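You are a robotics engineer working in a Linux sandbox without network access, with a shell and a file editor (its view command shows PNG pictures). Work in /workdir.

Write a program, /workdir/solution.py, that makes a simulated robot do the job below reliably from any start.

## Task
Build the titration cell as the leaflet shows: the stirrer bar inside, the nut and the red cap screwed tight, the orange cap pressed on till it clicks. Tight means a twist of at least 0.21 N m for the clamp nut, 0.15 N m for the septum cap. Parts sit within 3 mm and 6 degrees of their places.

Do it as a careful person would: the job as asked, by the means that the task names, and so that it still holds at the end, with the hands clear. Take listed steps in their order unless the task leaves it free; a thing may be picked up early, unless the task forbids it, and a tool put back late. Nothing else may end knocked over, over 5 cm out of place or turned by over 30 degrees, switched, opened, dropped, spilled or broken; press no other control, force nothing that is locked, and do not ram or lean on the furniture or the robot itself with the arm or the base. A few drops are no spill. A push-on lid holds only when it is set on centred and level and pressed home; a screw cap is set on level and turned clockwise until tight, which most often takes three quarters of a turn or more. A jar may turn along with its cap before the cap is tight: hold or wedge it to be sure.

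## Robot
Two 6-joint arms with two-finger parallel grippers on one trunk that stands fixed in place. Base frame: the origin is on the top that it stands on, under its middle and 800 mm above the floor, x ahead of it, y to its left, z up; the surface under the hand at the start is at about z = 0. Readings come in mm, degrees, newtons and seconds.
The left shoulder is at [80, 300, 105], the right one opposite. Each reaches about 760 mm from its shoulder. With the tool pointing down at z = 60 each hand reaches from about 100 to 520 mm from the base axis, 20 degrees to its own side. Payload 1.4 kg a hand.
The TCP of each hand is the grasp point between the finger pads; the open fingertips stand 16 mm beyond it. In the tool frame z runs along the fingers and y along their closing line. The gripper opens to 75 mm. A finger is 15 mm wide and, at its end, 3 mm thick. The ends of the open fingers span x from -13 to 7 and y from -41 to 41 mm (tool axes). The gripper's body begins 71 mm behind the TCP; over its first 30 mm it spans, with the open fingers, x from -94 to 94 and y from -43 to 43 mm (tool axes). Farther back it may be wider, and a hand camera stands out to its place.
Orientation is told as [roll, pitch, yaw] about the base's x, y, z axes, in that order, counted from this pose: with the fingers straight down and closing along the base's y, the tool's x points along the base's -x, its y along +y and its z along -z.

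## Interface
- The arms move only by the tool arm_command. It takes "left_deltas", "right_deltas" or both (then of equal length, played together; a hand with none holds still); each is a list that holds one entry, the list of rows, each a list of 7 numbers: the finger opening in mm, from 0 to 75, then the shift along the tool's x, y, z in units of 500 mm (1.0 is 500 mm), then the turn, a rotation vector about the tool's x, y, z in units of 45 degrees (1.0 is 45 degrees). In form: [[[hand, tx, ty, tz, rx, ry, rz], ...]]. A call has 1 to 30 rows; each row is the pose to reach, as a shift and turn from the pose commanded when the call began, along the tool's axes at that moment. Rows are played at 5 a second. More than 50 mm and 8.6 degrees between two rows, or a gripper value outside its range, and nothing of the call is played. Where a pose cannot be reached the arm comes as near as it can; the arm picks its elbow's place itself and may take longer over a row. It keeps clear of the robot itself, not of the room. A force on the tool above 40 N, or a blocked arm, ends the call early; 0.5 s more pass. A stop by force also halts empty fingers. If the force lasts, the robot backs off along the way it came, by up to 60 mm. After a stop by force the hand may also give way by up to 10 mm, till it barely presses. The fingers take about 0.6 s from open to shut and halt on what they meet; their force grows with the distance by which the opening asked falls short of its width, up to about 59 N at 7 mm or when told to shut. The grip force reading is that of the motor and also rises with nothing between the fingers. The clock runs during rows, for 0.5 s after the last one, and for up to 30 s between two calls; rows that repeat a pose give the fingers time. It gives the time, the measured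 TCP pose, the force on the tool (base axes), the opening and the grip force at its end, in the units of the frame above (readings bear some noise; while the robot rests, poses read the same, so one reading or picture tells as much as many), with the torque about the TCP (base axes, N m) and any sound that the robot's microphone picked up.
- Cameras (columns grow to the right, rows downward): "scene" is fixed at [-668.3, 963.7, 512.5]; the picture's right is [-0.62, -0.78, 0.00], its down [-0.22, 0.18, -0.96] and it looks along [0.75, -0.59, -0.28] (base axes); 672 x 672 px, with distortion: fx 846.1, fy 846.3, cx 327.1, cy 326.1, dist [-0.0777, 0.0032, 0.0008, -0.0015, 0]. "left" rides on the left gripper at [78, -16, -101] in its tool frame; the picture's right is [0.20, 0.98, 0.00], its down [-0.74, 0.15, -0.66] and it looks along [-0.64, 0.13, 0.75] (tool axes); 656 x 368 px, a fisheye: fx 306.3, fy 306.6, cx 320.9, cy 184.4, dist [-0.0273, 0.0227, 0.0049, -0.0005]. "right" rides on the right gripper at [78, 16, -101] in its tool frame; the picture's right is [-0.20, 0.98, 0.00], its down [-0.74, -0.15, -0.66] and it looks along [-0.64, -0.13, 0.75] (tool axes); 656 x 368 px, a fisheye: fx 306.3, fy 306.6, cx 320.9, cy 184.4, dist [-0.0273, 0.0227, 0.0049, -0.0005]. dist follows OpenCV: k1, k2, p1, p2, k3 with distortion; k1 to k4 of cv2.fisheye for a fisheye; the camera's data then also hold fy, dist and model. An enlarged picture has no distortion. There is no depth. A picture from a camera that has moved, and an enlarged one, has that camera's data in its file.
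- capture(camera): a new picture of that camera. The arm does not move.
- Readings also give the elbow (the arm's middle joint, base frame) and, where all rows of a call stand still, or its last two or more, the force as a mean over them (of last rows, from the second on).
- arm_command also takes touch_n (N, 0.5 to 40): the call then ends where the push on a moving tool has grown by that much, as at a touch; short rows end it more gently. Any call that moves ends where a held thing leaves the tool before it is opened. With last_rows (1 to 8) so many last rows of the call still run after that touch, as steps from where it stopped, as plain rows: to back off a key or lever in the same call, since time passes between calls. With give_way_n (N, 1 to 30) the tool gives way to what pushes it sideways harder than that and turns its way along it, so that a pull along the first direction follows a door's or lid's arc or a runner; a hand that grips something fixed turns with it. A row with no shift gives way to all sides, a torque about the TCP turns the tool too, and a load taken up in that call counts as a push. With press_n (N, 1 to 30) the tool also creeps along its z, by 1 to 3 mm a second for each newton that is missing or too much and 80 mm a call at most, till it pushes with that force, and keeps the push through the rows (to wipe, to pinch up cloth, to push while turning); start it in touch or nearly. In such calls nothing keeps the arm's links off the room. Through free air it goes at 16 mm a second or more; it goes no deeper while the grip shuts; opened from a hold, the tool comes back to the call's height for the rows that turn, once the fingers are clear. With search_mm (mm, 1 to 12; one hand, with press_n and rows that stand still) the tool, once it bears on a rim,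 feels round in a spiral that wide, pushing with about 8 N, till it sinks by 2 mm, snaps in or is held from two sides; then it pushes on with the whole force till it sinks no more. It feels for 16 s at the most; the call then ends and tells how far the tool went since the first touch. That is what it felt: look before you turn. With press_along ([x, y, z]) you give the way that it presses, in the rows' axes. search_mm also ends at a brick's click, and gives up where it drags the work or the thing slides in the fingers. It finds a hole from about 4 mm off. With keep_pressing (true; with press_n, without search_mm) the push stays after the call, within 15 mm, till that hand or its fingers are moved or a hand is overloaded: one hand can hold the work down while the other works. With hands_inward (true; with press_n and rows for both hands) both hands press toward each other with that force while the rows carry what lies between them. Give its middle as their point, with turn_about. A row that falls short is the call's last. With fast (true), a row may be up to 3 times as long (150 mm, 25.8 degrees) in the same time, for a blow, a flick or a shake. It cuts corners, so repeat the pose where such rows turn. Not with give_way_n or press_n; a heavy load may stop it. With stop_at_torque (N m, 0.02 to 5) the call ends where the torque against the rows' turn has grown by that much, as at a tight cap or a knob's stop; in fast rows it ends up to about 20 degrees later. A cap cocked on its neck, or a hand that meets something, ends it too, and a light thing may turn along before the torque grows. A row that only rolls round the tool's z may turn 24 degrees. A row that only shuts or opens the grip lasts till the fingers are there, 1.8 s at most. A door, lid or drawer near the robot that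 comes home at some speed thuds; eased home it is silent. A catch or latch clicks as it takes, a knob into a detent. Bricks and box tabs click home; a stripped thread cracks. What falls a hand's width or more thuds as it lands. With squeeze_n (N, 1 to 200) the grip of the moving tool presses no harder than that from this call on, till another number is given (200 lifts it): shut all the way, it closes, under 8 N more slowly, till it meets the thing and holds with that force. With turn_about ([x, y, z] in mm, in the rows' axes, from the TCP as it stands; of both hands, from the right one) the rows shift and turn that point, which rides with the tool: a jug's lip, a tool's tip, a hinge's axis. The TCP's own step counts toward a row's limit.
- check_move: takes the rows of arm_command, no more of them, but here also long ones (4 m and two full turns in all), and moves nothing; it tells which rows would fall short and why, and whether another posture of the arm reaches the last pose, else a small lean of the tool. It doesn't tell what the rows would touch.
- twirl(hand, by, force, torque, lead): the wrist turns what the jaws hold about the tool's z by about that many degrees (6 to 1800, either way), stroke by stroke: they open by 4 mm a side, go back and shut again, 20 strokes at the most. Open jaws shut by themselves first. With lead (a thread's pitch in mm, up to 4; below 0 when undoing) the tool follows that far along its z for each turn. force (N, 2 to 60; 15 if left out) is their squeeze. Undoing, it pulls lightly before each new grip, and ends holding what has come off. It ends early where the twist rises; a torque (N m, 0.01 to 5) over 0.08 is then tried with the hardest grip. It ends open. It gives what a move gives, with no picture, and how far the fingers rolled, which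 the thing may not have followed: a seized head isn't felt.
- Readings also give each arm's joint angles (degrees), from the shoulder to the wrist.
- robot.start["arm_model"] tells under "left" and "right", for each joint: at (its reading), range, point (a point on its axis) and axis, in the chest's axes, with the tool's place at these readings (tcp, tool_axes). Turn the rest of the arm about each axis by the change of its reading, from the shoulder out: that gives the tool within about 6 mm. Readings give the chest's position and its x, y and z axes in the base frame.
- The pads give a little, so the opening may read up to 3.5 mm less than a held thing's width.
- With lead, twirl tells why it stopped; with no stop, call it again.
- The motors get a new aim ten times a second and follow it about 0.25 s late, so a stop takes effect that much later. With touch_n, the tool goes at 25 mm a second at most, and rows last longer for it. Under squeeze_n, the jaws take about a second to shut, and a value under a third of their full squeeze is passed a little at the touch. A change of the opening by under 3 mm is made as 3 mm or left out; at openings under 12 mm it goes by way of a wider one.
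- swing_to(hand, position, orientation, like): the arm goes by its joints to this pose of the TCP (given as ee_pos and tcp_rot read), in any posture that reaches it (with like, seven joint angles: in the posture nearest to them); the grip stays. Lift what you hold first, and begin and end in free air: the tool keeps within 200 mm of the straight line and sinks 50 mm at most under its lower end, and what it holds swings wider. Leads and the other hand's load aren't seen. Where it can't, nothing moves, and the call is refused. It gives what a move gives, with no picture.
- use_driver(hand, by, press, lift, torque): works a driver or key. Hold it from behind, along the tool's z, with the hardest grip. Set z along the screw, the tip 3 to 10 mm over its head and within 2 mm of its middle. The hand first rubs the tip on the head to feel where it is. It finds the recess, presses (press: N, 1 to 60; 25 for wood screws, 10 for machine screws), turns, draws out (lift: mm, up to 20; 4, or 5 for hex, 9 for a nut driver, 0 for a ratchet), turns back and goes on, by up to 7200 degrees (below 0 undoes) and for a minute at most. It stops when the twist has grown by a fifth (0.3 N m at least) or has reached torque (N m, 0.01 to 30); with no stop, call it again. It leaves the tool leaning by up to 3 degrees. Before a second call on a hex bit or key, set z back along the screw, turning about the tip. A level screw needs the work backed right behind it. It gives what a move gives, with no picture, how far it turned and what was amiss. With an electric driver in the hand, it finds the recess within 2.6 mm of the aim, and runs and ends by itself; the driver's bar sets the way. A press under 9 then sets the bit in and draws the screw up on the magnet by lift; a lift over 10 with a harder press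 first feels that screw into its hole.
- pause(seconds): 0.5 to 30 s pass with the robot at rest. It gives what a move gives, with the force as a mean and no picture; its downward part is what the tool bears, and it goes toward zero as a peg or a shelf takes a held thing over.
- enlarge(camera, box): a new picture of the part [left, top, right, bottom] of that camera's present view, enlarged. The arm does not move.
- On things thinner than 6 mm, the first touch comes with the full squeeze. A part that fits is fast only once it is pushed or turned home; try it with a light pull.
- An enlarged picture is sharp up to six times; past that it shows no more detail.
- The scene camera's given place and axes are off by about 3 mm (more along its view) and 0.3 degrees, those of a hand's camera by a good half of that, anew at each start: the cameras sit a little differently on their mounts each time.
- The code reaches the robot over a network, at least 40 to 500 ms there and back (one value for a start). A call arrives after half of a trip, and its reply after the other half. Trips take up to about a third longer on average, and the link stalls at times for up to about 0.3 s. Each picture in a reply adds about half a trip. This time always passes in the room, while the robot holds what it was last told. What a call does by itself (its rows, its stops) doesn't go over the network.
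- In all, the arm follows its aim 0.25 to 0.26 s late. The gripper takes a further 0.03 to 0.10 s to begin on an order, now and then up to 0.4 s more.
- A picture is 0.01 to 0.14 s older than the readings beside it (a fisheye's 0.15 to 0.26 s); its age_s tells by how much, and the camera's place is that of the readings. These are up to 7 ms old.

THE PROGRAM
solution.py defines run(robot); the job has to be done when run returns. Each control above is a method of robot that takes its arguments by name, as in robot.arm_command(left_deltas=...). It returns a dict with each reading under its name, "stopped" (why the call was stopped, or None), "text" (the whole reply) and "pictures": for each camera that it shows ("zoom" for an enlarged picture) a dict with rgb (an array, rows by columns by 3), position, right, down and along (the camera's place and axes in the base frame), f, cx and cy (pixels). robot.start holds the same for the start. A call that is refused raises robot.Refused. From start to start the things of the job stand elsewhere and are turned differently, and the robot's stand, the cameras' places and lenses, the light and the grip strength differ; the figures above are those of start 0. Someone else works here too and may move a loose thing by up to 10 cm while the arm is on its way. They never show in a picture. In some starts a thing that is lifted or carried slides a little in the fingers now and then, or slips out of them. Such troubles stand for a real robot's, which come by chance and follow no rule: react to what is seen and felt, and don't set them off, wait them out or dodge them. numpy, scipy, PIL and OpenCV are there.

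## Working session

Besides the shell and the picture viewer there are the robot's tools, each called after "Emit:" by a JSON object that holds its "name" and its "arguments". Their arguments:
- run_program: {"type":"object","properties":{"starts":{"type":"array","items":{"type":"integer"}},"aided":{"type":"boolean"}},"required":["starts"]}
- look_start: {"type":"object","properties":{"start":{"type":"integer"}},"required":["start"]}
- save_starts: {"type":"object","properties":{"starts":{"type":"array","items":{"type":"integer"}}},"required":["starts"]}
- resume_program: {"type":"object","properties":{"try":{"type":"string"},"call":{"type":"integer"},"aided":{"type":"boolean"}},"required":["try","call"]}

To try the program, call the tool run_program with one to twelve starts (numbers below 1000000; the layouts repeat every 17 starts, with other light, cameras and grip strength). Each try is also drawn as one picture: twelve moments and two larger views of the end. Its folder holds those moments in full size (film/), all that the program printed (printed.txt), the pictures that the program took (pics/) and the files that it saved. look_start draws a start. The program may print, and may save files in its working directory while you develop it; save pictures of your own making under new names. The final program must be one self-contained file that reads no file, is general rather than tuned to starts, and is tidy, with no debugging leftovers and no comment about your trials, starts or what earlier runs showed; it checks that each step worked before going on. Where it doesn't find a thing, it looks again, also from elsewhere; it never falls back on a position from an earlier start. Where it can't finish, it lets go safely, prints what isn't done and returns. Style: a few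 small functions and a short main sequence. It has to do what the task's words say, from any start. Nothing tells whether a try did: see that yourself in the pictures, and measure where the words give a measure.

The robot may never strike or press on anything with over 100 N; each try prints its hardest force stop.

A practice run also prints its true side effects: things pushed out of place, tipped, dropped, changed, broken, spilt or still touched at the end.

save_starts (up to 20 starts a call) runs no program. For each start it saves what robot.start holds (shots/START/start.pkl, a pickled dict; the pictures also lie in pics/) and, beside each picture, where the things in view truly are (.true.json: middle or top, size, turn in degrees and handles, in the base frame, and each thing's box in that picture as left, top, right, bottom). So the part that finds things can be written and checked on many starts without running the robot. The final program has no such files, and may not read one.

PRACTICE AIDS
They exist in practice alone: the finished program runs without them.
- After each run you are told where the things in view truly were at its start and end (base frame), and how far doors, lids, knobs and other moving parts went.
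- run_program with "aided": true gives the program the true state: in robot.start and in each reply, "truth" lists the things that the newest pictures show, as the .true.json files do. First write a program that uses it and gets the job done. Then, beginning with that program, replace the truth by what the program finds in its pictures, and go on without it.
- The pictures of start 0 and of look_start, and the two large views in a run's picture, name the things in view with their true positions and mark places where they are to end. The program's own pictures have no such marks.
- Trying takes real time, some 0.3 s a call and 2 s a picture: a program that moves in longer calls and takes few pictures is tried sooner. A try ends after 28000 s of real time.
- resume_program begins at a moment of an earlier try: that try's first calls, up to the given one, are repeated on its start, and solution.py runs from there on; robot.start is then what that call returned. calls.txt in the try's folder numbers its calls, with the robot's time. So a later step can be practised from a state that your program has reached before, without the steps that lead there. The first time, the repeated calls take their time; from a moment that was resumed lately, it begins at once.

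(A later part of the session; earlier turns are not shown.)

```bash
cd /workdir && cat src/60_planning.py src/70_rig.py src/80_skills.py
```

```text
# ---------------------------------------------------------------- planning

LEANS = np.array([-70, -60, -45, -25, -12, 0, 8, 16, 22, 28, 34, 40, 46, 52, 60, 70, 80])
BEARINGS = np.arange(0, 360, 10)
FINGER_CLOUDS = {sign: np.vstack([p[p[:, 2] > -12] for p in [skin(solids, 3)]]
                                 + [p[p[:, 2] <= -12] for p in [skin(solids, 10)]])
                 for sign, solids in FINGERS.items()}
PALM_CLOUDS = {side: skin(solids, 14) for side, solids in PALMS.items()}
AIR = 12    # by how much the fingers open wider than a part
HOVER = 12  # how high a part is held over the one that takes it before it goes down
ROUTE_LIFTS = [(0, 0), (0, 25), (25, 0), (15, 15), (30, 30), (45, 45), (30, 90), (90, 30), (90, 90)]
SIGHT = unit([-0.42, 0, 1])  # a line of sight that passes in front of the fingertips


class Mishap(Exception):
    """A step went wrong and may be tried anew."""


class Stuck(Exception):
    """A step cannot be done."""


def other(side):
    return "left" if side == "right" else "right"


def hand_cloud(side, opening):
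    return np.vstack([FINGER_CLOUDS[sign] + [0, sign * opening / 2, 0] for sign in FINGERS] + [PALM_CLOUDS[side]])


def arm_cloud(bends):
    """Points around the links beyond the shoulder, for a stack of postures."""
    spine = np.concatenate([np.linspace(bends[:, i], bends[:, i + 1], n, axis=1)[:, skip:]
                            for i, n, skip in ((0, 9, 5), (1, 9, 1), (2, 3, 1))], 1)
    return (spine[:, :, None] + 38 * STAR).reshape(len(bends), -1, 3)


def robot_cloud(world, side, tools):
    tools = np.reshape(tools, (-1, 4, 4))
    return np.vstack([*carry(tools, hand_cloud(side, 50)), *arm_cloud(world.links[side].solve(tools)[2])])


class Room:
    """The obstacles around the hands: the bench, the robot's columns and the things not in a hand."""

    def __init__(self, world, without=(), extra=()):
        self.world = world
        clouds = [carry(world[name], PARTS[name].cloud) for name in world.things
                  if name not in without and world.parent[name] not in SIDES]
        self.tree = cKDTree(np.vstack([FIXTURES, *clouds, *extra]))

    def distance(self, points, limit):
        near = self.tree.query(points, distance_upper_bound=limit + 10)[0]
        return np.minimum(near, points[..., 2] + 2)

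    def clearance(self, side, tools, cloud, limit):
        """The free gap around a hand and its arm; it counts for less away from the fingertips."""
        allowance = np.clip((-8 - cloud[:, 2]) / 8, 0, 7)
        hand = (self.distance(carry(tools, cloud), limit) - allowance).min(1)
        arm = self.distance(arm_cloud(self.world.links[side].solve(tools)[2]), limit + 15).min(1) - 15
        return np.minimum(np.minimum(hand, arm), limit)

    def rate(self, side, tools, opening, rise=(0, 0, 0), wanted=6):
        """How well a hand gets into each of the poses along `rise`: 1 is at ease, 0 not at all."""
        score, cloud = np.ones(len(tools)), hand_cloud(side, opening)
        stations = [pose(np.multiply(rise, share)) for share in ((0, 1, 0.25, 0.55) if np.any(rise) else (0,))]
        for station in stations:
            room = self.world.links[side].solve(station @ tools, self.world.flaws[side][:6])[1]
            score = np.minimum(score, (room - 3) / 9)
        for station in stations:
            on = score > 0
            if on.any():
                gaps = self.clearance(side, station @ tools[on], cloud, wanted)
                score[on] = np.minimum(score[on], (gaps / wanted - 0.3) / 0.7)
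        return np.maximum(score, 0)


def grasp(part, lean, bearing, pad=PAD):
    """A tool pose in the part's frame with the part's axis running through the middle of the pads."""
    down = np.array([np.sin(np.radians(lean)), 0, np.cos(np.radians(lean))])
    below = max((corner - pad) @ down for corner in ([7, 0, 15.5], [-4, 0, 15.5]))
    return leaning(part.tips + UP * below, bearing, lean) @ pose(-pad)


def upright(T):
    return T[2, 2] > 0.8


def levelled(part, T):
    """The pose of a round part spun about its axis so that its y is level."""
    if not part.round:
        return T
    y = unit(np.cross(UP, T[:3, 2])) if T[2, 2] < 0.99 else unit(np.cross(T[:3, 2], [1, 0, 0]))
    return pose(T[:3, 3], np.c_[np.cross(y, T[:3, 2]), y, T[:3, 2]])


def rate_grasps(room, part, T, height, pad=PAD):
    """Scores for taking or leaving a part at a pose, by side, lean and bearing."""
    tools = T @ np.array([grasp(part, lean, bearing, pad) for lean in LEANS for bearing in BEARINGS])
    ease = 1 - 0.004 * abs(LEANS[:, None] - 18)
    return np.array([room.rate(side, tools, part.width + AIR, UP * height).reshape(len(LEANS), -1) * ease
                     for side in SIDES])


def middle_best(scores):
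    """The best bearing, and of equally good ones the one with the best neighbours."""
    around = sum(0.05 / k * (np.roll(scores, k) + np.roll(scores, -k)) for k in range(1, 9))
    return np.argmax(scores + around * (scores > 0))


def common_grasp(part, pick, place):
    """The best grasp for both ends of a move: its score, side, lean and bearing."""
    if part.round:
        place = place.max(2, keepdims=True)
    both = np.minimum(pick, place) + 0.05 * pick * place
    s, k, _ = np.unravel_index(both.argmax(), both.shape)
    b = middle_best(pick[s, k]) if part.round else both[s, k].argmax()
    return both.max(), list(SIDES)[s], LEANS[k], BEARINGS[b]


def seat_pose(world, name):
    part, host = PARTS[name], world[PARTS[name].host]
    if name == "stirrer bar":  # let go aslant, so that it lies down under the electrodes
        return pose(host[:3, 3] + part.seat, rot([0, -20, 0]))
    return host @ pose(part.seat)


def lift_of(name, T):
    """How far a part has to rise to be free of the bench or of its holder."""
    return 40 + (50 - T[2, 3] if upright(T) and PARTS[name].foot and T[2, 3] > 3 else 0)


def free_spots(room, part, sides):
    """Bare places on the bench that suit the given hands, the handiest first."""
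    spots = np.array([(x, y, 12) for x in range(140, 461, 20) for y in range(-440, 441, 20)], float)
    free = room.tree.query(spots)[0] - max(norm(part.hull[:, :2], axis=1).max(), 15)
    cost = sum(abs(norm(spots[:, :2] - (60, 300 * SIDES[side]), axis=1) - 300) ** 2 / 100 for side in sides)
    cost = np.where(free > 25, cost + 4 * np.maximum(80 - free, 0), np.inf)
    for _ in range(2):
        spot = spots[cost.argmin()]
        if np.isfinite(cost.min()):
            yield spot * [1, 1, 0]
        cost[norm(spots - spot, axis=1) < 90] = np.inf


def plan_move(world, name):
    """How to take a part: the side, the grasp in its frame and, if its seat cannot be reached
    with any grasp that gets at it, a place on the bench where it can be taken anew."""
    part, T = PARTS[name], levelled(PARTS[name], world[name])
    room = Room(world, without=[name])
    pad = PAD if upright(T) else PAD_END
    own = [] if part.round else [carry(T, part.cloud)]
    pick = rate_grasps(Room(world, [name], own), part, T, lift_of(name, T), pad)
    seat = levelled(part, seat_pose(world, name))
    own = [] if part.round else [carry(seat, part.cloud)]
    place = rate_grasps(Room(world, [name], own), part, seat, max(part.travel + HOVER, 30), pad)
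    best, stopover = common_grasp(part, pick, place), None
    for rest in stopovers(room, part, T, pick, place) if best[0] < 0.35 else ():
        there = rate_grasps(Room(world, [name], [] if part.round else [carry(rest, part.cloud)]), part, rest, 40, pad)
        first = common_grasp(part, pick, there)
        score = 0.7 * min(first[0], common_grasp(part, there, place)[0])
        if score > best[0]:
            best, stopover = (score, *first[1:]), rest
        if best[0] > 0.4:
            break
    if best[0] <= 0:
        raise Stuck(f"no way to bring the {name} to its place")
    return best[1], inv(world[name]) @ T @ grasp(part, *best[2:], pad), stopover


def stopovers(room, part, T, pick, place):
    """Resting poses on the bench to try between a part's place and its seat."""
    sides = [list(SIDES)[scores.max((1, 2)).argmax()] for scores in (pick, place)]
    for spot in free_spots(room, part, sides):
        for turn in (0,) if part.round else (0, 90, 45, 135):
            yield pose(spot) @ spin(turn)
        for turn in () if upright(T) else (0, 90, 180, 270):
            yield pose(spot) @ spin(turn - heading(T[:3, 2])) @ pose(UP * T[2, 3], T[:3, :3])


def route(world, side, goal, load=()):
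    """A row of readings that takes a hand to a pose, high and clear of everything."""
    link, others = world.links[side], robot_cloud(world, other(side), world[other(side)])
    room, cloud = Room(world, extra=[others]), np.vstack([hand_cloud(side, world.opening[side])[::4], *load])
    ends = link.solve(np.array([world.read[side], world.reading_for(side, goal)]))[0]
    truly = world[side] @ inv(world.read[side]), goal @ inv(world.reading_for(side, goal))

    def raised(q, by):
        return np.r_[q[0], link.raised(0, 0)[1:5], q[5]] if by > 50 else q - [0, by, 0, 0, 0, 0]

    def walk(up, down):
        stops = [ends[0], raised(ends[0], up), raised(ends[1], down), ends[1]]
        steps = [np.linspace(a, b, int(np.max(abs(b - a) * [1, 1, 1, 0.7, 0.7, 0.5]) / 4) + 2)[1:]
                 for a, b in zip(stops, stops[1:]) if norm(b - a) > 0]
        reads = np.array([link.forward(q)[0] for q in np.vstack([ends[0], *steps])])
        tools = np.where(np.arange(len(reads))[:, None, None] < len(reads) / 2, *truly) @ reads
        gaps = room.clearance(side, tools, cloud, 35)
        moves = np.diff(tools[:, :3, 3], axis=0)
        low = carry(tools[1:], cloud)[..., 2].min(1) < 140
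        cost = norm(moves, axis=1).sum() + 4 * norm(moves[low, :2], axis=1).sum() + 3 * (35 - gaps).sum()
        return cost + 1e4 * np.maximum(min(10, gaps[0] - 1, gaps[-1] - 1) - gaps.min(), 0), reads

    return min((walk(*lifts) for lifts in ROUTE_LIFTS), key=lambda way: way[0])[1]


def viewpoint(world, side, targets, distance, keep_off=(), unlike=(), without=None, bodies=()):
    """A pose from which a hand's camera sees the target points, from another side than given eyes."""
    middle, camera = np.mean(targets, 0), world.local[side + " camera"][:3, 3]
    tools = np.array([leaning((0, 0, 0), b, lean) for lean in (0, 12, 24, 36, 48) for b in range(0, 360, 15)] * 3)
    rays = tools[:, :3, :3] @ SIGHT
    eyes = middle - rays * distance * np.repeat([1, 1.25, 1.6], len(tools) // 3)[:, None]
    tools[:, :3, 3] = eyes - tools[:, :3, :3] @ camera
    score = Room(world, extra=keep_off).rate(side, tools, 75, wanted=55)
    score *= np.exp(-((rays[:, 2] + 0.65) / 0.5) ** 2) * (distance / norm(eyes - middle, axis=1))
    for eye in unlike:
        score *= np.clip(norm(np.cross(rays, unit(middle - eye)), axis=1) + 0.1, 0, 0.95)
    for i in np.flatnonzero(score):
        screens = world.screens(eyes[i], middle, 30, without) + list(bodies)
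        score[i] *= (1.05 - hidden(eyes[i], np.array(targets), screens).mean()) ** 2
        for cloud in keep_off:
            offsets = cloud - eyes[i]
            nearer = offsets @ rays[i] < norm(middle - eyes[i]) - 70
            score[i] *= np.clip(norm(np.cross(offsets[nearer], rays[i]), axis=1).min(initial=50) / 25, 0.1, 1)
    return tools[score.argmax()] if score.max() > 0 else None


# ---------------------------------------------------------------- moving and looking

def line(A, B, mm=25, degrees=6):
    step = gap(A, B)
    count = int(max(norm(step[:3]) / mm, norm(step[3:]) / degrees)) + 1
    return [nudged(A, step * (k + 1) / count) for k in range(count)]


class Rig:
    """The robot, steered in the frame in which its cameras see the things."""

    def __init__(self, robot):
        self.robot, self.reply, self.world = robot, robot.start, World(robot.start)
        self.aim, self.grip = dict(self.world.read), {side: 75 for side in SIDES}
        self.lenses = {side: View(robot.start["pictures"][side]) for side in SIDES}

    def play(self, side, poses, rest=0, **options):
        """Command a hand through poses, given as readings.  True if it was not stopped."""
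        poses = [T for A, B in zip([self.aim[side], *poses], poses) for T in line(A, B, 30, 7)]
        poses += (poses or [self.aim[side]])[-1:] * rest
        for k in range(0, len(poses), 30):
            R, steps = self.aim[side][:3, :3], [gap(self.aim[side], T) for T in poses[k:k + 30]]
            rows = [[self.grip[side], *(d[:3] @ R / 500).tolist(), *(d[3:] @ R / 45).tolist()] for d in steps]
            self.reply = self.robot.arm_command(**{side + "_deltas": [rows]}, **options)
            self.aim[side] = poses[k:k + 30][-1]
            for hand in SIDES:
                self.world.moved(hand, tool_pose(self.reply, hand), self.reply[hand + "_opening"])
            self.check_hold(side)
            if self.reply["stopped"] or "out of reach" in self.reply["text"]:
                self.aim[side] = self.world.read[side]
                return False
        return True

    def check_hold(self, side):
        for name in self.load(side):
            if self.world.opening[side] < PARTS[name].width - 6:
                self.world.hand_over(name, None)
                raise Mishap(f"the {name} slipped out of the fingers")

    def fingers(self, side, opening, **options):
        self.grip[side] = opening
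        self.play(side, [], rest=4, **options)
        return self.world.opening[side]

    def shift(self, side, by, mm=10):
        return self.play(side, line(self.aim[side], shifted(self.aim[side], by), mm), rest=1)

    def settle(self, side, goal, tolerance=0.6, point=PAD, tries=5):
        """Bring a hand through free air to a true pose, till one point of it is within tolerance."""
        wanted = self.world.reading_for(side, goal)
        for k in range(tries):
            self.aim[side] = read = self.world.read[side]
            error = gap(read, wanted)
            if norm(carry(read, point) - carry(wanted, point)) < tolerance and norm(error[3:]) < 1.5 * tolerance:
                break
            if not self.play(side, line(read, nudged(read, error * (0.8 if k else 1)), 10, 3), rest=2):
                return False
        return True

    def load(self, side):
        return [name for name in self.world.things if self.world.parent[name] == side]

    def travel(self, side, goal):
        load = [carry(self.world.local[name], PARTS[name].cloud[::12]) for name in self.load(side)]
        reads = route(self.world, side, goal, load)
        self.aim[side] = reads[0]
        return self.play(side, reads[1:], rest=2)

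    def park(self, side, turret=45, roll=0):
        link = self.world.links[side]
        read = link.forward(link.raised(turret, roll))[0]
        if norm(gap(self.world.read[side], read)) > 15:
            self.travel(side, self.world.true_tool(side, read)[0])

    def picture(self, side, points=None):
        """What a hand's camera sees, enlarged around some points if given."""
        lens = self.lenses[side]
        lens.T = self.world[side + " camera"]
        uv = np.zeros((0, 2)) if points is None else lens.project(points)
        uv = uv[lens.inside(uv, -20)]
        if len(uv):
            half = np.clip(np.ptp(uv, axis=0).max() / 2 + 10, 55, 180)
            middle = np.clip((uv.min(0) + uv.max(0)) / 2, half, lens.size - half)
            frame = np.r_[middle - half, middle + half].astype(int).tolist()
            picture = self.robot.enlarge(camera=side, box=frame)["pictures"]["zoom"]
        else:
            picture = self.robot.capture(camera=side)["pictures"][side]
        view = View(picture, side + " camera")
        view.T = lens.T
        return view

    def look(self, side, names, points=None):
        """Measure things in a new picture; returns those that were seen."""
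        if points is None:
            points = np.vstack([carry(self.world[name], PARTS[name].hull) for name in names])
        view = self.picture(side, points)
        return [name for name in names if self.world.measure(view, name)]


# ---------------------------------------------------------------- taking and placing

def take(rig, name):
    """Pick a part up.  Returns the hand, and a stopover if the part needs one."""
    world, part = rig.world, PARTS[name]
    side, held, stopover = plan_move(world, name)
    lift = UP * lift_of(name, world[name])
    rig.park(other(side))
    rig.grip[side] = part.width + AIR
    rig.travel(side, shifted(world[name] @ held, lift))
    for height in (lift, UP * 14, UP * 0):
        rig.settle(side, shifted(world[name] @ held, height), 1.0)
        if name not in rig.look(side, [name]) and height is lift:
            raise Mishap(f"the {name} is not where it was")
    rig.settle(side, world[name] @ held, 0.7)
    clasp(rig, side, name)
    rig.shift(side, lift, 5)
    rig.look(side, [name])
    return side, stopover


def at_grip(world, name, mm, degrees):
    """The doubt of a held part that may have shifted, and turned about the spot where it is held."""
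    arm = lever(-world.local[name][:3, :3] @ PARTS[name].tips)
    return arm @ spread(mm, degrees) @ arm.T


def clasp(rig, side, name):
    """Shut the fingers on a part: they draw it into their middle plane, and it moves with them."""
    world, part = rig.world, PARTS[name]
    if abs(rig.fingers(side, 0) - part.width + 1.5) > 4:
        raise Mishap(f"the fingers missed the {name}")
    world.hand_over(name, side)
    world.loosen(name, at_grip(world, name, (0.3, 3, 0.3), (3, 1, 3)))
    axis, grip = world.local[name][:3, 2], carry(world.local[name], part.tips)
    rows = np.array([[0, 1, 0, 0, 0, 0], [0, 0, 0, *np.cross(axis, [0, 1, 0])]]) @ lever(grip - world.local[name][:3, 3])
    world.constrain(name, rows, [-grip[1], -np.degrees(axis[1])], [0.15, 0.4])


def allow_slip(world, name, amount=1.0):
    """Allow for a held part having slid down or swung between the fingers."""
    down = np.r_[world[world.parent[name]][2, :3] * [1, 0, 1], 0, 0, 0]
    world.loosen(name, amount ** 2 * (np.outer(down, down) + at_grip(world, name, (0.25, 0.03, 0.25), (0.1, 1.5, 0.1))))


def holding_spin(world, side, name, T, height):
    """The spin of a part's pose that suits the hand that holds it."""
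    part = PARTS[name]
    spins = np.array([spin(b) for b in (BEARINGS if part.round and upright(T) else [0])])
    scores = Room(world).rate(side, T @ spins @ inv(world.local[name]), part.width + AIR, UP * height)
    return spins[middle_best(scores)]


def post_watcher(rig, side, name, tool):
    """Put the free hand where its camera sees a held part's foot from another side than the working one."""
    world, part = rig.world, PARTS[name]
    eye = carry(tool, world.local[side + " camera"][:3, 3])
    foot = tool @ world.local[name]
    targets = np.vstack([carry(foot, circle(6) * part.width / 2 + UP * z) for z in (-4, 2, 8, 14)])
    tools = np.array([shifted(tool, UP * z) for z in (-part.travel, 0, 40)])
    keep_off = [robot_cloud(world, side, tools), robot_cloud(world, side, world[side])]
    goal = viewpoint(world, other(side), targets, 230, keep_off, [eye], name, world.hand_bodies(side, tool))
    return goal is not None and rig.travel(other(side), goal)


def hosts(name):
    return hosts(PARTS[name].host) + [PARTS[name].host] if PARTS[name].host else []


def look_at_seat(rig, hands, name):
    """Measure a part and what takes it; True if any camera saw the part."""
    world, part = rig.world, PARTS[name]
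    mouth = seat_pose(world, name)[:3, 3] + UP * part.travel
    around = np.vstack([carry(world[name], part.hull), mouth + circle(8) * 45 - UP * 20])
    return any([name in rig.look(hand, hosts(name)[-2:] + [name], around) for hand in hands])


def bring(rig, side, name):
    """Hold a part just over its seat.  Returns the hands that watch it."""
    world, part = rig.world, PARTS[name]
    turn = holding_spin(world, side, name, seat_pose(world, name), part.travel + HOVER)

    def over(height):
        return shifted(seat_pose(world, name) @ turn @ inv(world.local[name]), UP * (part.travel + height))

    hands = [side, other(side)][:1 + post_watcher(rig, side, name, over(4))]
    rig.travel(side, over(HOVER))
    allow_slip(world, name)
    for height in (HOVER, 4, 4):
        rig.settle(side, over(height), 0.5, world.local[name][:3, 3])
        look_at_seat(rig, hands, name)
    rig.settle(side, over(3), 0.4, world.local[name][:3, 3])
    return hands


def height_over_seat(world, name):
    return (world[name] - seat_pose(world, name))[2, 3]


def press(rig, side, point, force, rest=3):
    """Push straight down at a point with a force, and ease off again."""
    start, read = rig.aim[side], rig.world.read[side]
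    ramp = [start @ inv(read) @ rig.world.links[side].straining(read, point, -UP * f)
            for f in np.linspace(0, force, int(force / 2) + 2)]
    rig.play(side, ramp[1:], rest=rest)
    rig.play(side, ramp[-2::-1], rest=1)


def lower(rig, side, name):
    """Let a part slide down into its seat; returns how far over it it came to rest."""
    world, behind = rig.world, 0
    while behind < 5:
        before = height_over_seat(world, name)
        step = min(max(before, 0) + 3, 7 if before > PARTS[name].travel - 5 else 20)
        rig.shift(side, -UP * step, 1.5)
        behind += step - (before - height_over_seat(world, name))
        if name == "stirrer bar" and before < 20:
            break
    return height_over_seat(world, name), behind


def let_go(rig, side, name, parent, height=40):
    rig.world.hand_over(name, parent)
    rig.world.loosen(name, spread(1, 1.5))
    rig.fingers(side, PARTS[name].width + AIR)
    rig.shift(side, UP * height, 5)


def about(point, degrees):
    return pose(point) @ spin(degrees) @ pose(-point)


def stroke_range(world, side, name):
    """How far the hand can swing clockwise and back about a part's axis, in degrees."""
    room, axis = Room(world, [name]), seat_pose(world, name)[:3, 3]
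    steps = np.arange(1, 25) * 5
    free = [room.rate(side, np.array([about(axis, way * a) @ world[side] for a in steps]), PARTS[name].width + AIR)
            for way in (-1, 1)]
    return [5 * int(np.cumprod(scores > 0.25).sum()) for scores in free]


def swing_hand(rig, side, axis, degrees, step, **options):
    world, count = rig.world, int(abs(degrees) / step) + 1
    offset = rig.aim[side] @ inv(world.reading_for(side, world[side]))
    path = [offset @ world.reading_for(side, about(axis, degrees * (k + 1) / count) @ world[side]) for k in range(count)]
    return rig.play(side, path, rest=3, **options)
```

```bash
cd /workdir && cat src/75_finding.py dev/devtools.py dev/lib.py dev/main10.py dev/mk.sh dev/fake.py dev/t18.py dev/sh.py
```

```text
# ---------------------------------------------------------------- finding things

HUES = {"red": (2, 9, 0.25), "orange": (23.5, 8, 0.3), "brass": (48, 17, 0.25), "yellow": (44, 10, 0.3),
        "green": (137, 25, 0.22), "blue": (222, 7, 0.45), "pale blue": (208, 8, 0.2), "tan": (42, 20, 0.1)}
POSTS = [(10, 60), (-40, 90), (-60, 110), (-20, -90), (10, -110)]  # turret and roll of the raised hand
ANCHORS = ["lid", "stand"]
BULKY = [name for name in PARTS if not PARTS[name].round]
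BENCH = np.array([(x, y, 0.0) for x in np.linspace(-80, 640, 25) for y in np.linspace(-680, 680, 45)])


def tint(view, colour):
    """How well each pixel has a colour (0 to 1), with the picture's cast taken out."""
    cast = np.median((view.smooth + 4) / (view.smooth.mean(2, keepdims=True) + 4), axis=(0, 1))
    hue, saturation, value = cv2.split(cv2.cvtColor((view.smooth / cast / 255).astype(np.float32), cv2.COLOR_RGB2HSV))
    if colour in HUES:
        middle, width, least = HUES[colour]
        return np.exp(-(wrap(hue - middle) / width) ** 4) * np.clip((saturation - least) / 0.08 + 0.5, 0, 1)
    if colour == "white":
        strength = (value - 0.33) / 0.15
    else:
        around = cv2.medianBlur(np.uint8(np.clip(value * 255, 0, 255)), 35) / 255
        strength = (abs(np.log((value + 0.05) / (around + 0.05))) - 0.04) / 0.25
    return np.float32(np.clip(strength, 0, 1) * np.clip((0.3 - saturation) / 0.1, 0, 1))


def silhouette(view, clouds):
    """The pixels within the outline of any of some convex clouds."""
    mask = np.zeros(view.rgb.shape[:2], np.uint8)
    for points in clouds:
        points = points[(points - view.eye) @ view.T[:3, 2] > 5]
        if len(points) > 2:
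            cv2.fillConvexPoly(mask, cv2.convexHull(np.int32(np.clip(view.project(points), -9e3, 9e3).round())), 1)
    return mask


def pieces(bodies):
    return [carry(T, solid.rough) for solids, T in bodies for solid in solids]


def uncovered(world, view):
    """The pixels that show neither the fingers nor a thing whose place is known."""
    bodies = [(PARTS[name].solids, world[name]) for name in world.things] + world.both_hands()
    return 1 - cv2.dilate(silhouette(view, pieces(bodies)), np.ones((5, 5)))


def spots(view, part, paint, free):
    """Directions from the camera to patches of a part's colour and size, the clearest first."""
    cell = max(2, part.mark_radius / 5)
    x, y = np.meshgrid(np.arange(-80, 680, cell), np.arange(-680, 680, cell), indexing="ij")
    places = np.dstack([x, y, np.full(x.shape, part.mark[2] + part.foot)])
    uv, radius = np.float32(view.project(places)), part.mark_radius / cell
    plan, shown = (cv2.remap(np.float32(m), uv, None, cv2.INTER_LINEAR) for m in (paint * free, free))
    middle, around = (cv2.GaussianBlur(plan, (0, 0), k * radius) for k in (0.6, 1.6))
    score = (middle - 1.3 * around) * (cv2.GaussianBlur(shown, (0, 0), 0.6 * radius) > 0.6)
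    peaks = (score == cv2.dilate(score, np.ones((int(2 * radius) | 1,) * 2))) & (score > 0.06)
    peaks &= norm(places - view.eye, axis=2) < 600
    return unit(places[peaks][np.argsort(-score[peaks])] - view.eye)


def likeness(view, part, T, paint, free):
    """How well a part's colour fills its outline and stays inside it (at most 1)."""
    inside = silhouette(view, [carry(T, part.paint)])
    rest = silhouette(view, pieces([(part.solids[1:] if not part.round else [], T)]))
    width = int(0.2 * np.sqrt(inside.sum())) + 1
    around = cv2.dilate(inside, np.ones((2 * width + 1,) * 2)) * (1 - inside) * silhouette(view, [BENCH])
    counted = free * (1 - rest)
    score = ((2 * paint - 1) * inside * counted).sum() - (paint * around * counted).sum()
    return score / ((inside * counted).sum() + 20)


def rests(name):
    """The ways in which a thing may rest, each with the doubt in its tilt and turn."""
    part = PARTS[name]
    if name == "leaflet":
        return [([spin(a) @ pose((x, 0, 0)) for a in range(-110, -69, 5) for x in (-120, 0, 120)], (0.3, 0.3, 10))]
    if not part.round:
        return [([spin(a) for a in range(0, 180 if "holder" in name else 360, 10)], (0.2, 0.2, 10))]
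    lying = pose(UP * part.width / 2, rot([0, 90, 0])) @ pose(-np.array(part.tips))
    return [([pose(UP * part.foot)], (1, 1, 1) if part.foot else (0.2, 0.2, 1)),
            ([spin(a) @ lying for a in range(0, 360, 15)], (2, 2, 10))]


def identify(world, view, name, ray):
    """Try whether a thing lies along a ray from the camera; if it does, the world learns its pose."""
    part, best = PARTS[name], (0, None)
    paint, free = tint(view, part.colour), uncovered(world, view)
    for poses, degrees in rests(name):
        marks = [carry(T, part.mark) * (UP if name == "leaflet" else 1) for T in poses]
        guesses = [shifted(T, view.eye + ray * (m[2] - view.eye[2]) / ray[2] - m) for T, m in zip(poses, marks)]
        view.screens = world.screens(view.eye, guesses[0][:3, 3], 2 * part.size) + world.both_hands()
        for T in seek(view, part.solids, guesses, 4 + part.mark_radius * 0.7, 0.3 + part.size / 50, 6):
            place = view.eye + (T[:3, 3] - view.eye) * (poses[0][2, 3] - view.eye[2]) / (T[2, 3] - view.eye[2])
            prior = name, pose(place, T[:3, :3]), spread((50, 50, 0.5 if place[2] > 3 else 0.2), degrees)
            world.put(*prior)
            share, lesson = world.match(view, name, 1 + part.size / 25)
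            world.forget(name)
            if share > FOUND:
                T = nudged(prior[1], lesson[2])
                colour = likeness(view, part, T, paint, free) if part.colour != "grey" else share
                shown = view.shown(carry(T, part.cloud[::20]))
                LOG.append((name, share, colour, shown, T))
                if min(colour - 0.4, shown - 0.6) > 0 and share + colour > max(best[0], 1.15):
                    best = (share + colour, prior, lesson)
    if best[1]:
        world.put(*best[1])
        world.learn(*best[2])
    return name in world.things


LOG = []


def scan(rig, side, names):
    """Look for the named things in a hand's present view."""
    world, view = rig.world, rig.picture(side)
    for name in ANCHORS:
        if name in world.things and world.parent[name] is None and in_sight(world, view, name):
            world.measure(view, name, CLEAR)
    for name in [name for name in names if name not in world.things]:
        part, view.T = PARTS[name], world[view.camera]
        for ray in spots(view, part, tint(view, part.colour), uncovered(world, view))[:2]:
            place = view.eye + ray * (part.mark[2] + part.foot - view.eye[2]) / ray[2]
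            around = place + STAR * (norm(part.hull - part.mark, axis=1).max() + 10)
            if identify(world, view if name == "leaflet" else rig.picture(side, around), name, ray):
                break


def in_sight(world, view, name):
    points = carry(world[name], PARTS[name].cloud[::20])
    view.T = world[view.camera]
    view.screens = world.screens(view.eye, points.mean(0), PARTS[name].size, name) + world.both_hands()
    return view.shown(points) > 0.55 and norm(points.mean(0) - view.eye) < 600


# ---- development only
import json, pickle, sys, time, os
np.set_printoptions(precision=1,suppress=True,linewidth=200)
LONG={'titration stand':'stand','cell lid':'lid','blue indicator electrode':'blue electrode','green generator electrode':'green electrode','septum cap':'red cap','drying tube cap':'orange cap'}
def truth_pose(t):
    n=LONG.get(t['name'],t['name']); off={'stand':9.7,'lid':16}.get(n,0); h=t['size'][2]
    return n,pose(t['centre'])@spin(t['yaw'])@pose(R=rot([t['tilt'],0,0]))@pose([0,-off,-h/2 if t['tilt'] else t['foot_top_z'][0]-t['centre'][2]])
def overlay(view,bodies,k=1,step=1.0,im=None):
    if im is None: im=cv2.resize(view.rgb[:,:,::-1].copy(),None,fx=k,fy=k,interpolation=cv2.INTER_CUBIC)
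    for solids,T in bodies:
        _,uv,_=view.outline(solids,T,max(step,6/k/view.scale(T[:3,3])))
        for u,v in uv: cv2.circle(im,(int(((u+.5)*k-.5)*16),int(((v+.5)*k-.5)*16)),10,(255,0,255),-1,cv2.LINE_AA,4)
    return im
class Dev:
    n=0; calls=0; truth={}; verbose=True; log=None
def say(*a): print(*a,file=Dev.log,flush=True)
class Spy:
    def __init__(s,r): s.r=r; s.start=r.start; s.Refused=r.Refused
    def __getattr__(s,k):
        def f(**kw):
            r=getattr(s.r,k)(**kw); Dev.calls+=1
            Dev.truth={LONG.get(t['name'],t['name']):t for t in r.get('truth',[])}
            ex=[l for l in r['text'].split('\n') if not l.startswith(('left_','right_','chest','clock','left joints','right joints'))]
            if k=='arm_command' and ex: say('   !',Dev.calls,ex)
            return r
        return f
def instrument(robot):
    Dev.log=open('log.txt','w'); os.makedirs('dbg',exist_ok=True)
    pic,match,learn=Rig.picture,World.match,World.learn
    def picture(self,side,points=None):
        v=pic(self,side,points); Dev.n+=1; v.id=Dev.n; v.im=v.rgb[:,:,::-1].copy()
        w=self.world; state=dict(flaws=w.flaws,read=w.read,opening=w.opening,parent=w.parent,local=w.local,P=w.P.astype(np.float64))
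        cv2.imwrite('dbg/%03d.png'%v.id,v.im)
        pickle.dump(dict(state=state,lens={k:x for k,x in v.lens.items() if k!='rgb'},camera=v.camera,truth=Dev.truth,call=Dev.calls),open('dbg/%03d.pkl'%v.id,'wb'))
        return v
    def m(self,view,name,*a,**k):
        share,les=match(self,view,name,*a,**k)
        if les is not None:
            T=nudged(self[name],les[2])
            if share>SEEN*0.6: overlay(view,[(PARTS[name].solids,T)],im=view.im); cv2.imwrite('dbg/%03d.jpg'%view.id,view.im)
            t=Dev.truth.get(name); err=(carry(self[name],PARTS[name].middle*[0,1,1])-t['centre']) if t else ''
            say('  p%d %s %s %.2f'%(view.id,view.camera[0],name,share),les[2],'chi %.0f'%(les[2]@np.linalg.solve(les[1],les[2])),'est-true',err,t['tilt'] if t else '')
        else: say('  p%d %s %s none'%(view.id,view.camera[0],name))
        return share,les
    Rig.picture,World.match=picture,m
    pickle.dump({k:v for k,v in robot.start.items()},open('start.pkl','wb'))
    return Spy(robot)
def status(rig,side,name,tag=''):
    w=rig.world; r=rig.reply; S=seat_pose(w,name); T=w[name]
    say(' ',tag,'c%d'%Dev.calls,'off seat',T[:3,3]-S[:3,3],'tilt %.1f'%angle(T[:3,2],S[:3,2]),'lag',gap(w.read[side],rig.aim[side]),'F',r[side+'_wrist_force'],r[side+'_torque'],'q4 %.0f'%r[side+'_joint angles'][4] if side+'_joint angles' in r else '','g',r[side+'_opening'])
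def aided_start(rig):
    w=rig.world
    for t in rig.robot.start['truth']:
        n,T=truth_pose(t); w.put(n,T,spread((.5,.5,.2),(.2,.2,1) if upright(T) else 2))
    for side in SIDES: rig.shift(side,UP*15); rig.park(side)
    for side in SIDES:
        eyes=[]
        for k in range(2):
            g=viewpoint(w,side,carry(w['stand'],PARTS['stand'].hull[::5]),300,[robot_cloud(w,other(side),w[other(side)])],eyes,'stand')
            rig.travel(side,g); rig.look(side,['stand']); eyes.append(w[side+' camera'][:3,3])
        rig.park(side); say(side,w.flaws[side])
import glob, json, pickle, sys
sys.path.insert(0,'/workdir/dev')
for _f in sorted(glob.glob('/workdir/src/*.py')):
    exec(compile(open(_f).read(),_f,'exec'))
exec(compile(open('/workdir/dev/devtools.py').read(),'devtools','exec'))
from mont import mont
np.set_printoptions(precision=2,suppress=True,linewidth=160)
def loadpic(stem):
    p=json.load(open(stem+'.json')); p['rgb']=cv2.imread(stem+'.png')[:,:,::-1].copy(); return p
def shape_report(items,solids,blur=0.3,free=(1,1,1,1),minn=15):
    """items: [(view,T)] -> per circle / wall least-squares corrections"""
    acc={}
    for view,T in items:
        eye=carry(inv(T),view.eye); scale=view.scale(T[:3,3]); R=T[:3,:3]
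        for si,s in enumerate(solids):
            for gi,(p,al,out) in enumerate(s.edges(eye,max(0.7,3/scale))):
                P=carry(T,p); uv=view.project(P); keep=view.inside(uv)
                keep[keep]=~hidden(view.eye,carry(T,p+.2*out)[keep],[(solids,T)]+view.screens)
                if keep.sum()<1: continue
                p,al,P,uv,out=p[keep],al[keep],P[keep],uv[keep],out[keep]
                nr=unit(view.project(P+.1*al@R.T)-uv)[:,::-1]*[1,-1]; sg=max(blur*scale,.9)
                off,cl=view.crossings(uv,nr,int(3*sg)+1); pull=cl*np.exp(-.5*(off/sg)**2)
                j=pull.argmax(1); ii=np.arange(len(j)); miss=off[ii,j]; w=pull[ii,j]
                a=np.einsum('nij,nj->ni',view.slopes(P),nr)@R
                if isinstance(s,Lathe):
                    rad=unit((p-s.at)*[1,1,0]); key=(si,'c',*s.profile[s.corners[gi]]) if gi<len(s.corners) else (si,'w',round(float(norm((p-s.at)[:,:2],axis=1).mean()),1),round(float(p[:,2].mean())))
                else: continue
                J=np.c_[(a*rad).sum(1),a[:,2],a[:,0],a[:,1]]*free
                acc.setdefault(key,[]).append(np.c_[J,miss,w])
    for key in sorted(acc):
        A=np.vstack(acc[key]); J,m,w=A[:,:4],A[:,4],A[:,5]
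        if len(A)<minn: continue
        x=np.linalg.solve(J.T@(J*w[:,None])+np.eye(4)*30,J.T@(w*m))
        print(key[0],key[1],'%5.1f %5.1f'%key[2:],'n%5d found %.2f'%(len(A),w.mean()),'dr,dz,dx,dy',x.round(2))
EXTRA={0:{'stirrer bar':(400,-80)},4:{'stirrer bar':(430,-330)},7:{'stirrer bar':(400,-250)},8:{'septum':(400,-380)}}
def true_world(s):
    from lay import layout
    w=World(pickle.load(open(f'/workdir/shots/{s%17}/start.pkl','rb')))
    for t in layout(s).values(): w.put(*truth_pose(t),spread(1,1))
    for n,p in EXTRA.get(s%17,{}).items(): w.put(n,pose([*p,0]),spread(1,1))
    return w
def replay(run,i):
    """world and view of debug picture i"""
    d=pickle.load(open(f'{run}/dbg/{i:03d}.pkl','rb')); w=World(pickle.load(open(f'{run}/start.pkl','rb')))
    w.__dict__.update(d['state']); v=View({**d['lens'],'rgb':cv2.imread(f'{run}/dbg/{i:03d}.png')[:,:,::-1].copy()},d['camera']); v.T=w[v.camera]; v.truth=d['truth']
    return w,v
def twist(rig,side,axis):
    r=rig.reply; return r[side+'_torque'][2]+np.cross((rig.world[side][:3,3]-axis)/1000,r[side+'_wrist_force'])[2]
def screw_test(rig,side,name,limit):
    w=rig.world; total=0; axis=seat_pose(w,name)[:3,3]; rig.park(other(side))
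    start=w[side]; cw,ccw=stroke_range(w,side,name); say('range',cw,ccw); ccw=min(ccw,55); cw=min(cw,110-ccw); at=0
    for stroke in range(14):
        offset=shifted(np.eye(4),-UP*4)
        while at>-cw:
            t=twist(rig,side,axis); step=12 if t<0.16 else 1.5 if t>0.25 else 3
            a=w[side]; path=[offset@w.reading_for(side,about(axis,at-step*k/4)@start) for k in (1,2,3,4)]; at-=step
            if not 'bias' in locals() or bias is None: bias=rig.aim[side]@inv(w.read[side]) if stroke else shifted(rig.aim[side]@inv(w.read[side]),UP*3)
            rig.play(side,[bias@T for T in path],rest=3); total+=gap(a,w[side])[5]
            status(rig,side,name,'turn %.1f tw %.2f'%(total,twist(rig,side,axis)))
            if twist(rig,side,axis)>limit or 'crack' in rig.reply['text']:
                rig.play(side,[shifted(bias@w.read[side],-UP*2)],rest=2); status(rig,side,name,'relaxed'); return
        bias=None; w.hand_over(name,'lid'); w.loosen(name,spread(.4,.5)); rig.fingers(side,PARTS[name].width+AIR); rig.shift(side,UP*3)
        rig.aim[side]=w.read[side]; swing_hand(rig,side,axis,ccw-at,6); at=ccw
        look_at_seat(rig,[side],name); axis=seat_pose(w,name)[:3,3]
        rig.settle(side,about(axis,at)@start,0.7); status(rig,side,name,'regrip'); clasp(rig,side,name)
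def refind(rig,name):
    w=rig.world; at=w[name][:3,3]*[1,1,0]
    for side in SIDES:
        for n in rig.load(side): w.hand_over(n,None)
        rig.grip[side]=40; rig.shift(side,UP*40); rig.park(side)
    for side in SIDES:
        for p in [(10,60),(-40,90),(-60,110),(-20,-90),(10,-110)]:
            rig.park(side,*p); rig.picture(side)
            if name in Dev.truth:
                say('truth',Dev.truth[name]); n,T=truth_pose(Dev.truth[name]); w.put(n,T,spread(1,1)); rig.park(side); return upright(T)
        rig.park(side)
def run(robot):
    rig=Rig(instrument(robot)); w=rig.world
    aided_start(rig); strip=abs(w['stand'][0,3]-286)<5
    for name in ['lid','clamp nut','septum','red cap','yellow stopper','blue electrode','green electrode','drying tube','orange cap']:
      for attempt in range(3):
        say('==',name)
        try:
            if name not in w.things: w.put(name,pose([300,0,0]),spread(1,1)); raise Mishap('unknown')
            side,stop=take(rig,name); say(side,stop,'held',w.local[name][:3,3],w.local[name][:3,2],rig.reply[side+'_opening'])
            hands=bring(rig,side,name); status(rig,side,name,'over')
            left,behind=lower(rig,side,name); status(rig,side,name,'down')
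            rig.shift(side,UP*(behind-3),1.5); status(rig,side,name,'eased')
            allow_slip(w,name); look_at_seat(rig,hands,name); status(rig,side,name,'seen')
            if name in('clamp nut','red cap'): screw_test(rig,side,name,1.0 if strip else 0.42 if name=='clamp nut' else 0.32)
            elif name!='lid':
                for f in (5,10,15,20,26,32) if name=='orange cap' else (5,10,20):
                    press(rig,side,w[name][:3,3],f); status(rig,side,name,'pressed %d'%f)
            let_go(rig,side,name,PARTS[name].host,35)
            look_at_seat(rig,list(SIDES),name); status(rig,side,name,'end'); say('truth',Dev.truth.get(name)); break
        except Mishap as e:
            say('MISHAP',e)
            if not refind(rig,name): break
        except Stuck as e: say('STUCK',e); break
#!/bin/bash
cd /workdir; cat src/*.py dev/devtools.py "$@" > solution.py; python3 -c "
import ast;ast.parse(open('solution.py').read())"
"""A kinematic stand-in for the robot: catches crashes before a real try."""
exec(open('/workdir/dev/lib.py').read())
from lay import layout
class Fake:
    Refused=RuntimeError
    def __init__(s,n):
        s.start=pickle.load(open(f'/workdir/shots/{n}/start.pkl','rb')); s.start['truth']=list(layout(n).values())
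        s.T={h:tool_pose(s.start,h) for h in SIDES}; s.g={h:75 for h in SIDES}; s.width=10
    def reply(s):
        r=dict(text='',stopped=None,truth=[])
        for h in SIDES:
            r.update({h+'_ee_pos':s.T[h][:3,3],h+'_tcp_rot':Rotation.from_matrix(s.T[h][:3,:3]@FINGERS_DOWN).as_euler('xyz',degrees=True),h+'_opening':s.g[h],h+'_wrist_force':[0,0,0],h+'_torque':[0,0,0]})
        return r
    def arm_command(s,**kw):
        for h in SIDES:
            if h+'_deltas' in kw:
                rows=np.array(kw[h+'_deltas'][0]); assert len(rows)<=30; r=rows[-1]
                s.T[h]=s.T[h]@pose(r[1:4]*500,rot(r[4:]*45)); s.g[h]=r[0] if r[0] else s.width
        return s.reply()
    def enlarge(s,camera,box): return {**s.reply(),'pictures':{'zoom':s.start['pictures'][camera]}}
    def capture(s,camera): return {**s.reply(),'pictures':{camera:s.start['pictures'][camera]}}
exec(open('/workdir/dev/fake.py').read())
exec(open(sys.argv[1]).read())
os.chdir('/tmp'); f=Fake(int(sys.argv[2])); World.measure=lambda s,v,n: True
_t=take
def take(rig,name): f.width=PARTS[name].width-1.5; t=time.time(); r=_t(rig,name); print(name,r,time.time()-t); return r
def lower(rig,side,name): rig.shift(side,-UP*(PARTS[name].travel+3)); return 0,3
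run(f)
import sys,re
# sh.py run from_regex to_regex [exclude_regex] : compact log
L=open(sys.argv[1]+'/log.txt').read().split('\n'); on=False; ex=sys.argv[4] if len(sys.argv)>4 else r'^  p\d'
for l in L:
    if on and re.search(sys.argv[3],l): break
    if re.search(sys.argv[2],l): on=True
    if on and not re.search(ex,l):
        l=re.sub(r' +',' ',l).replace('[ ','[').replace(' ]',']').replace('off seat ','').replace(', ',' ').replace('-0. ','0 ').replace('0. ','0 ').replace('. ',' ').replace('0.','.')
        if l.startswith('truth {'): l=re.sub(r"'size.*?\]|'|name|centre|foot_top_z|:",'',l)
        print(l[:int(sys.argv[5]) if len(sys.argv)>5 else 170])
```

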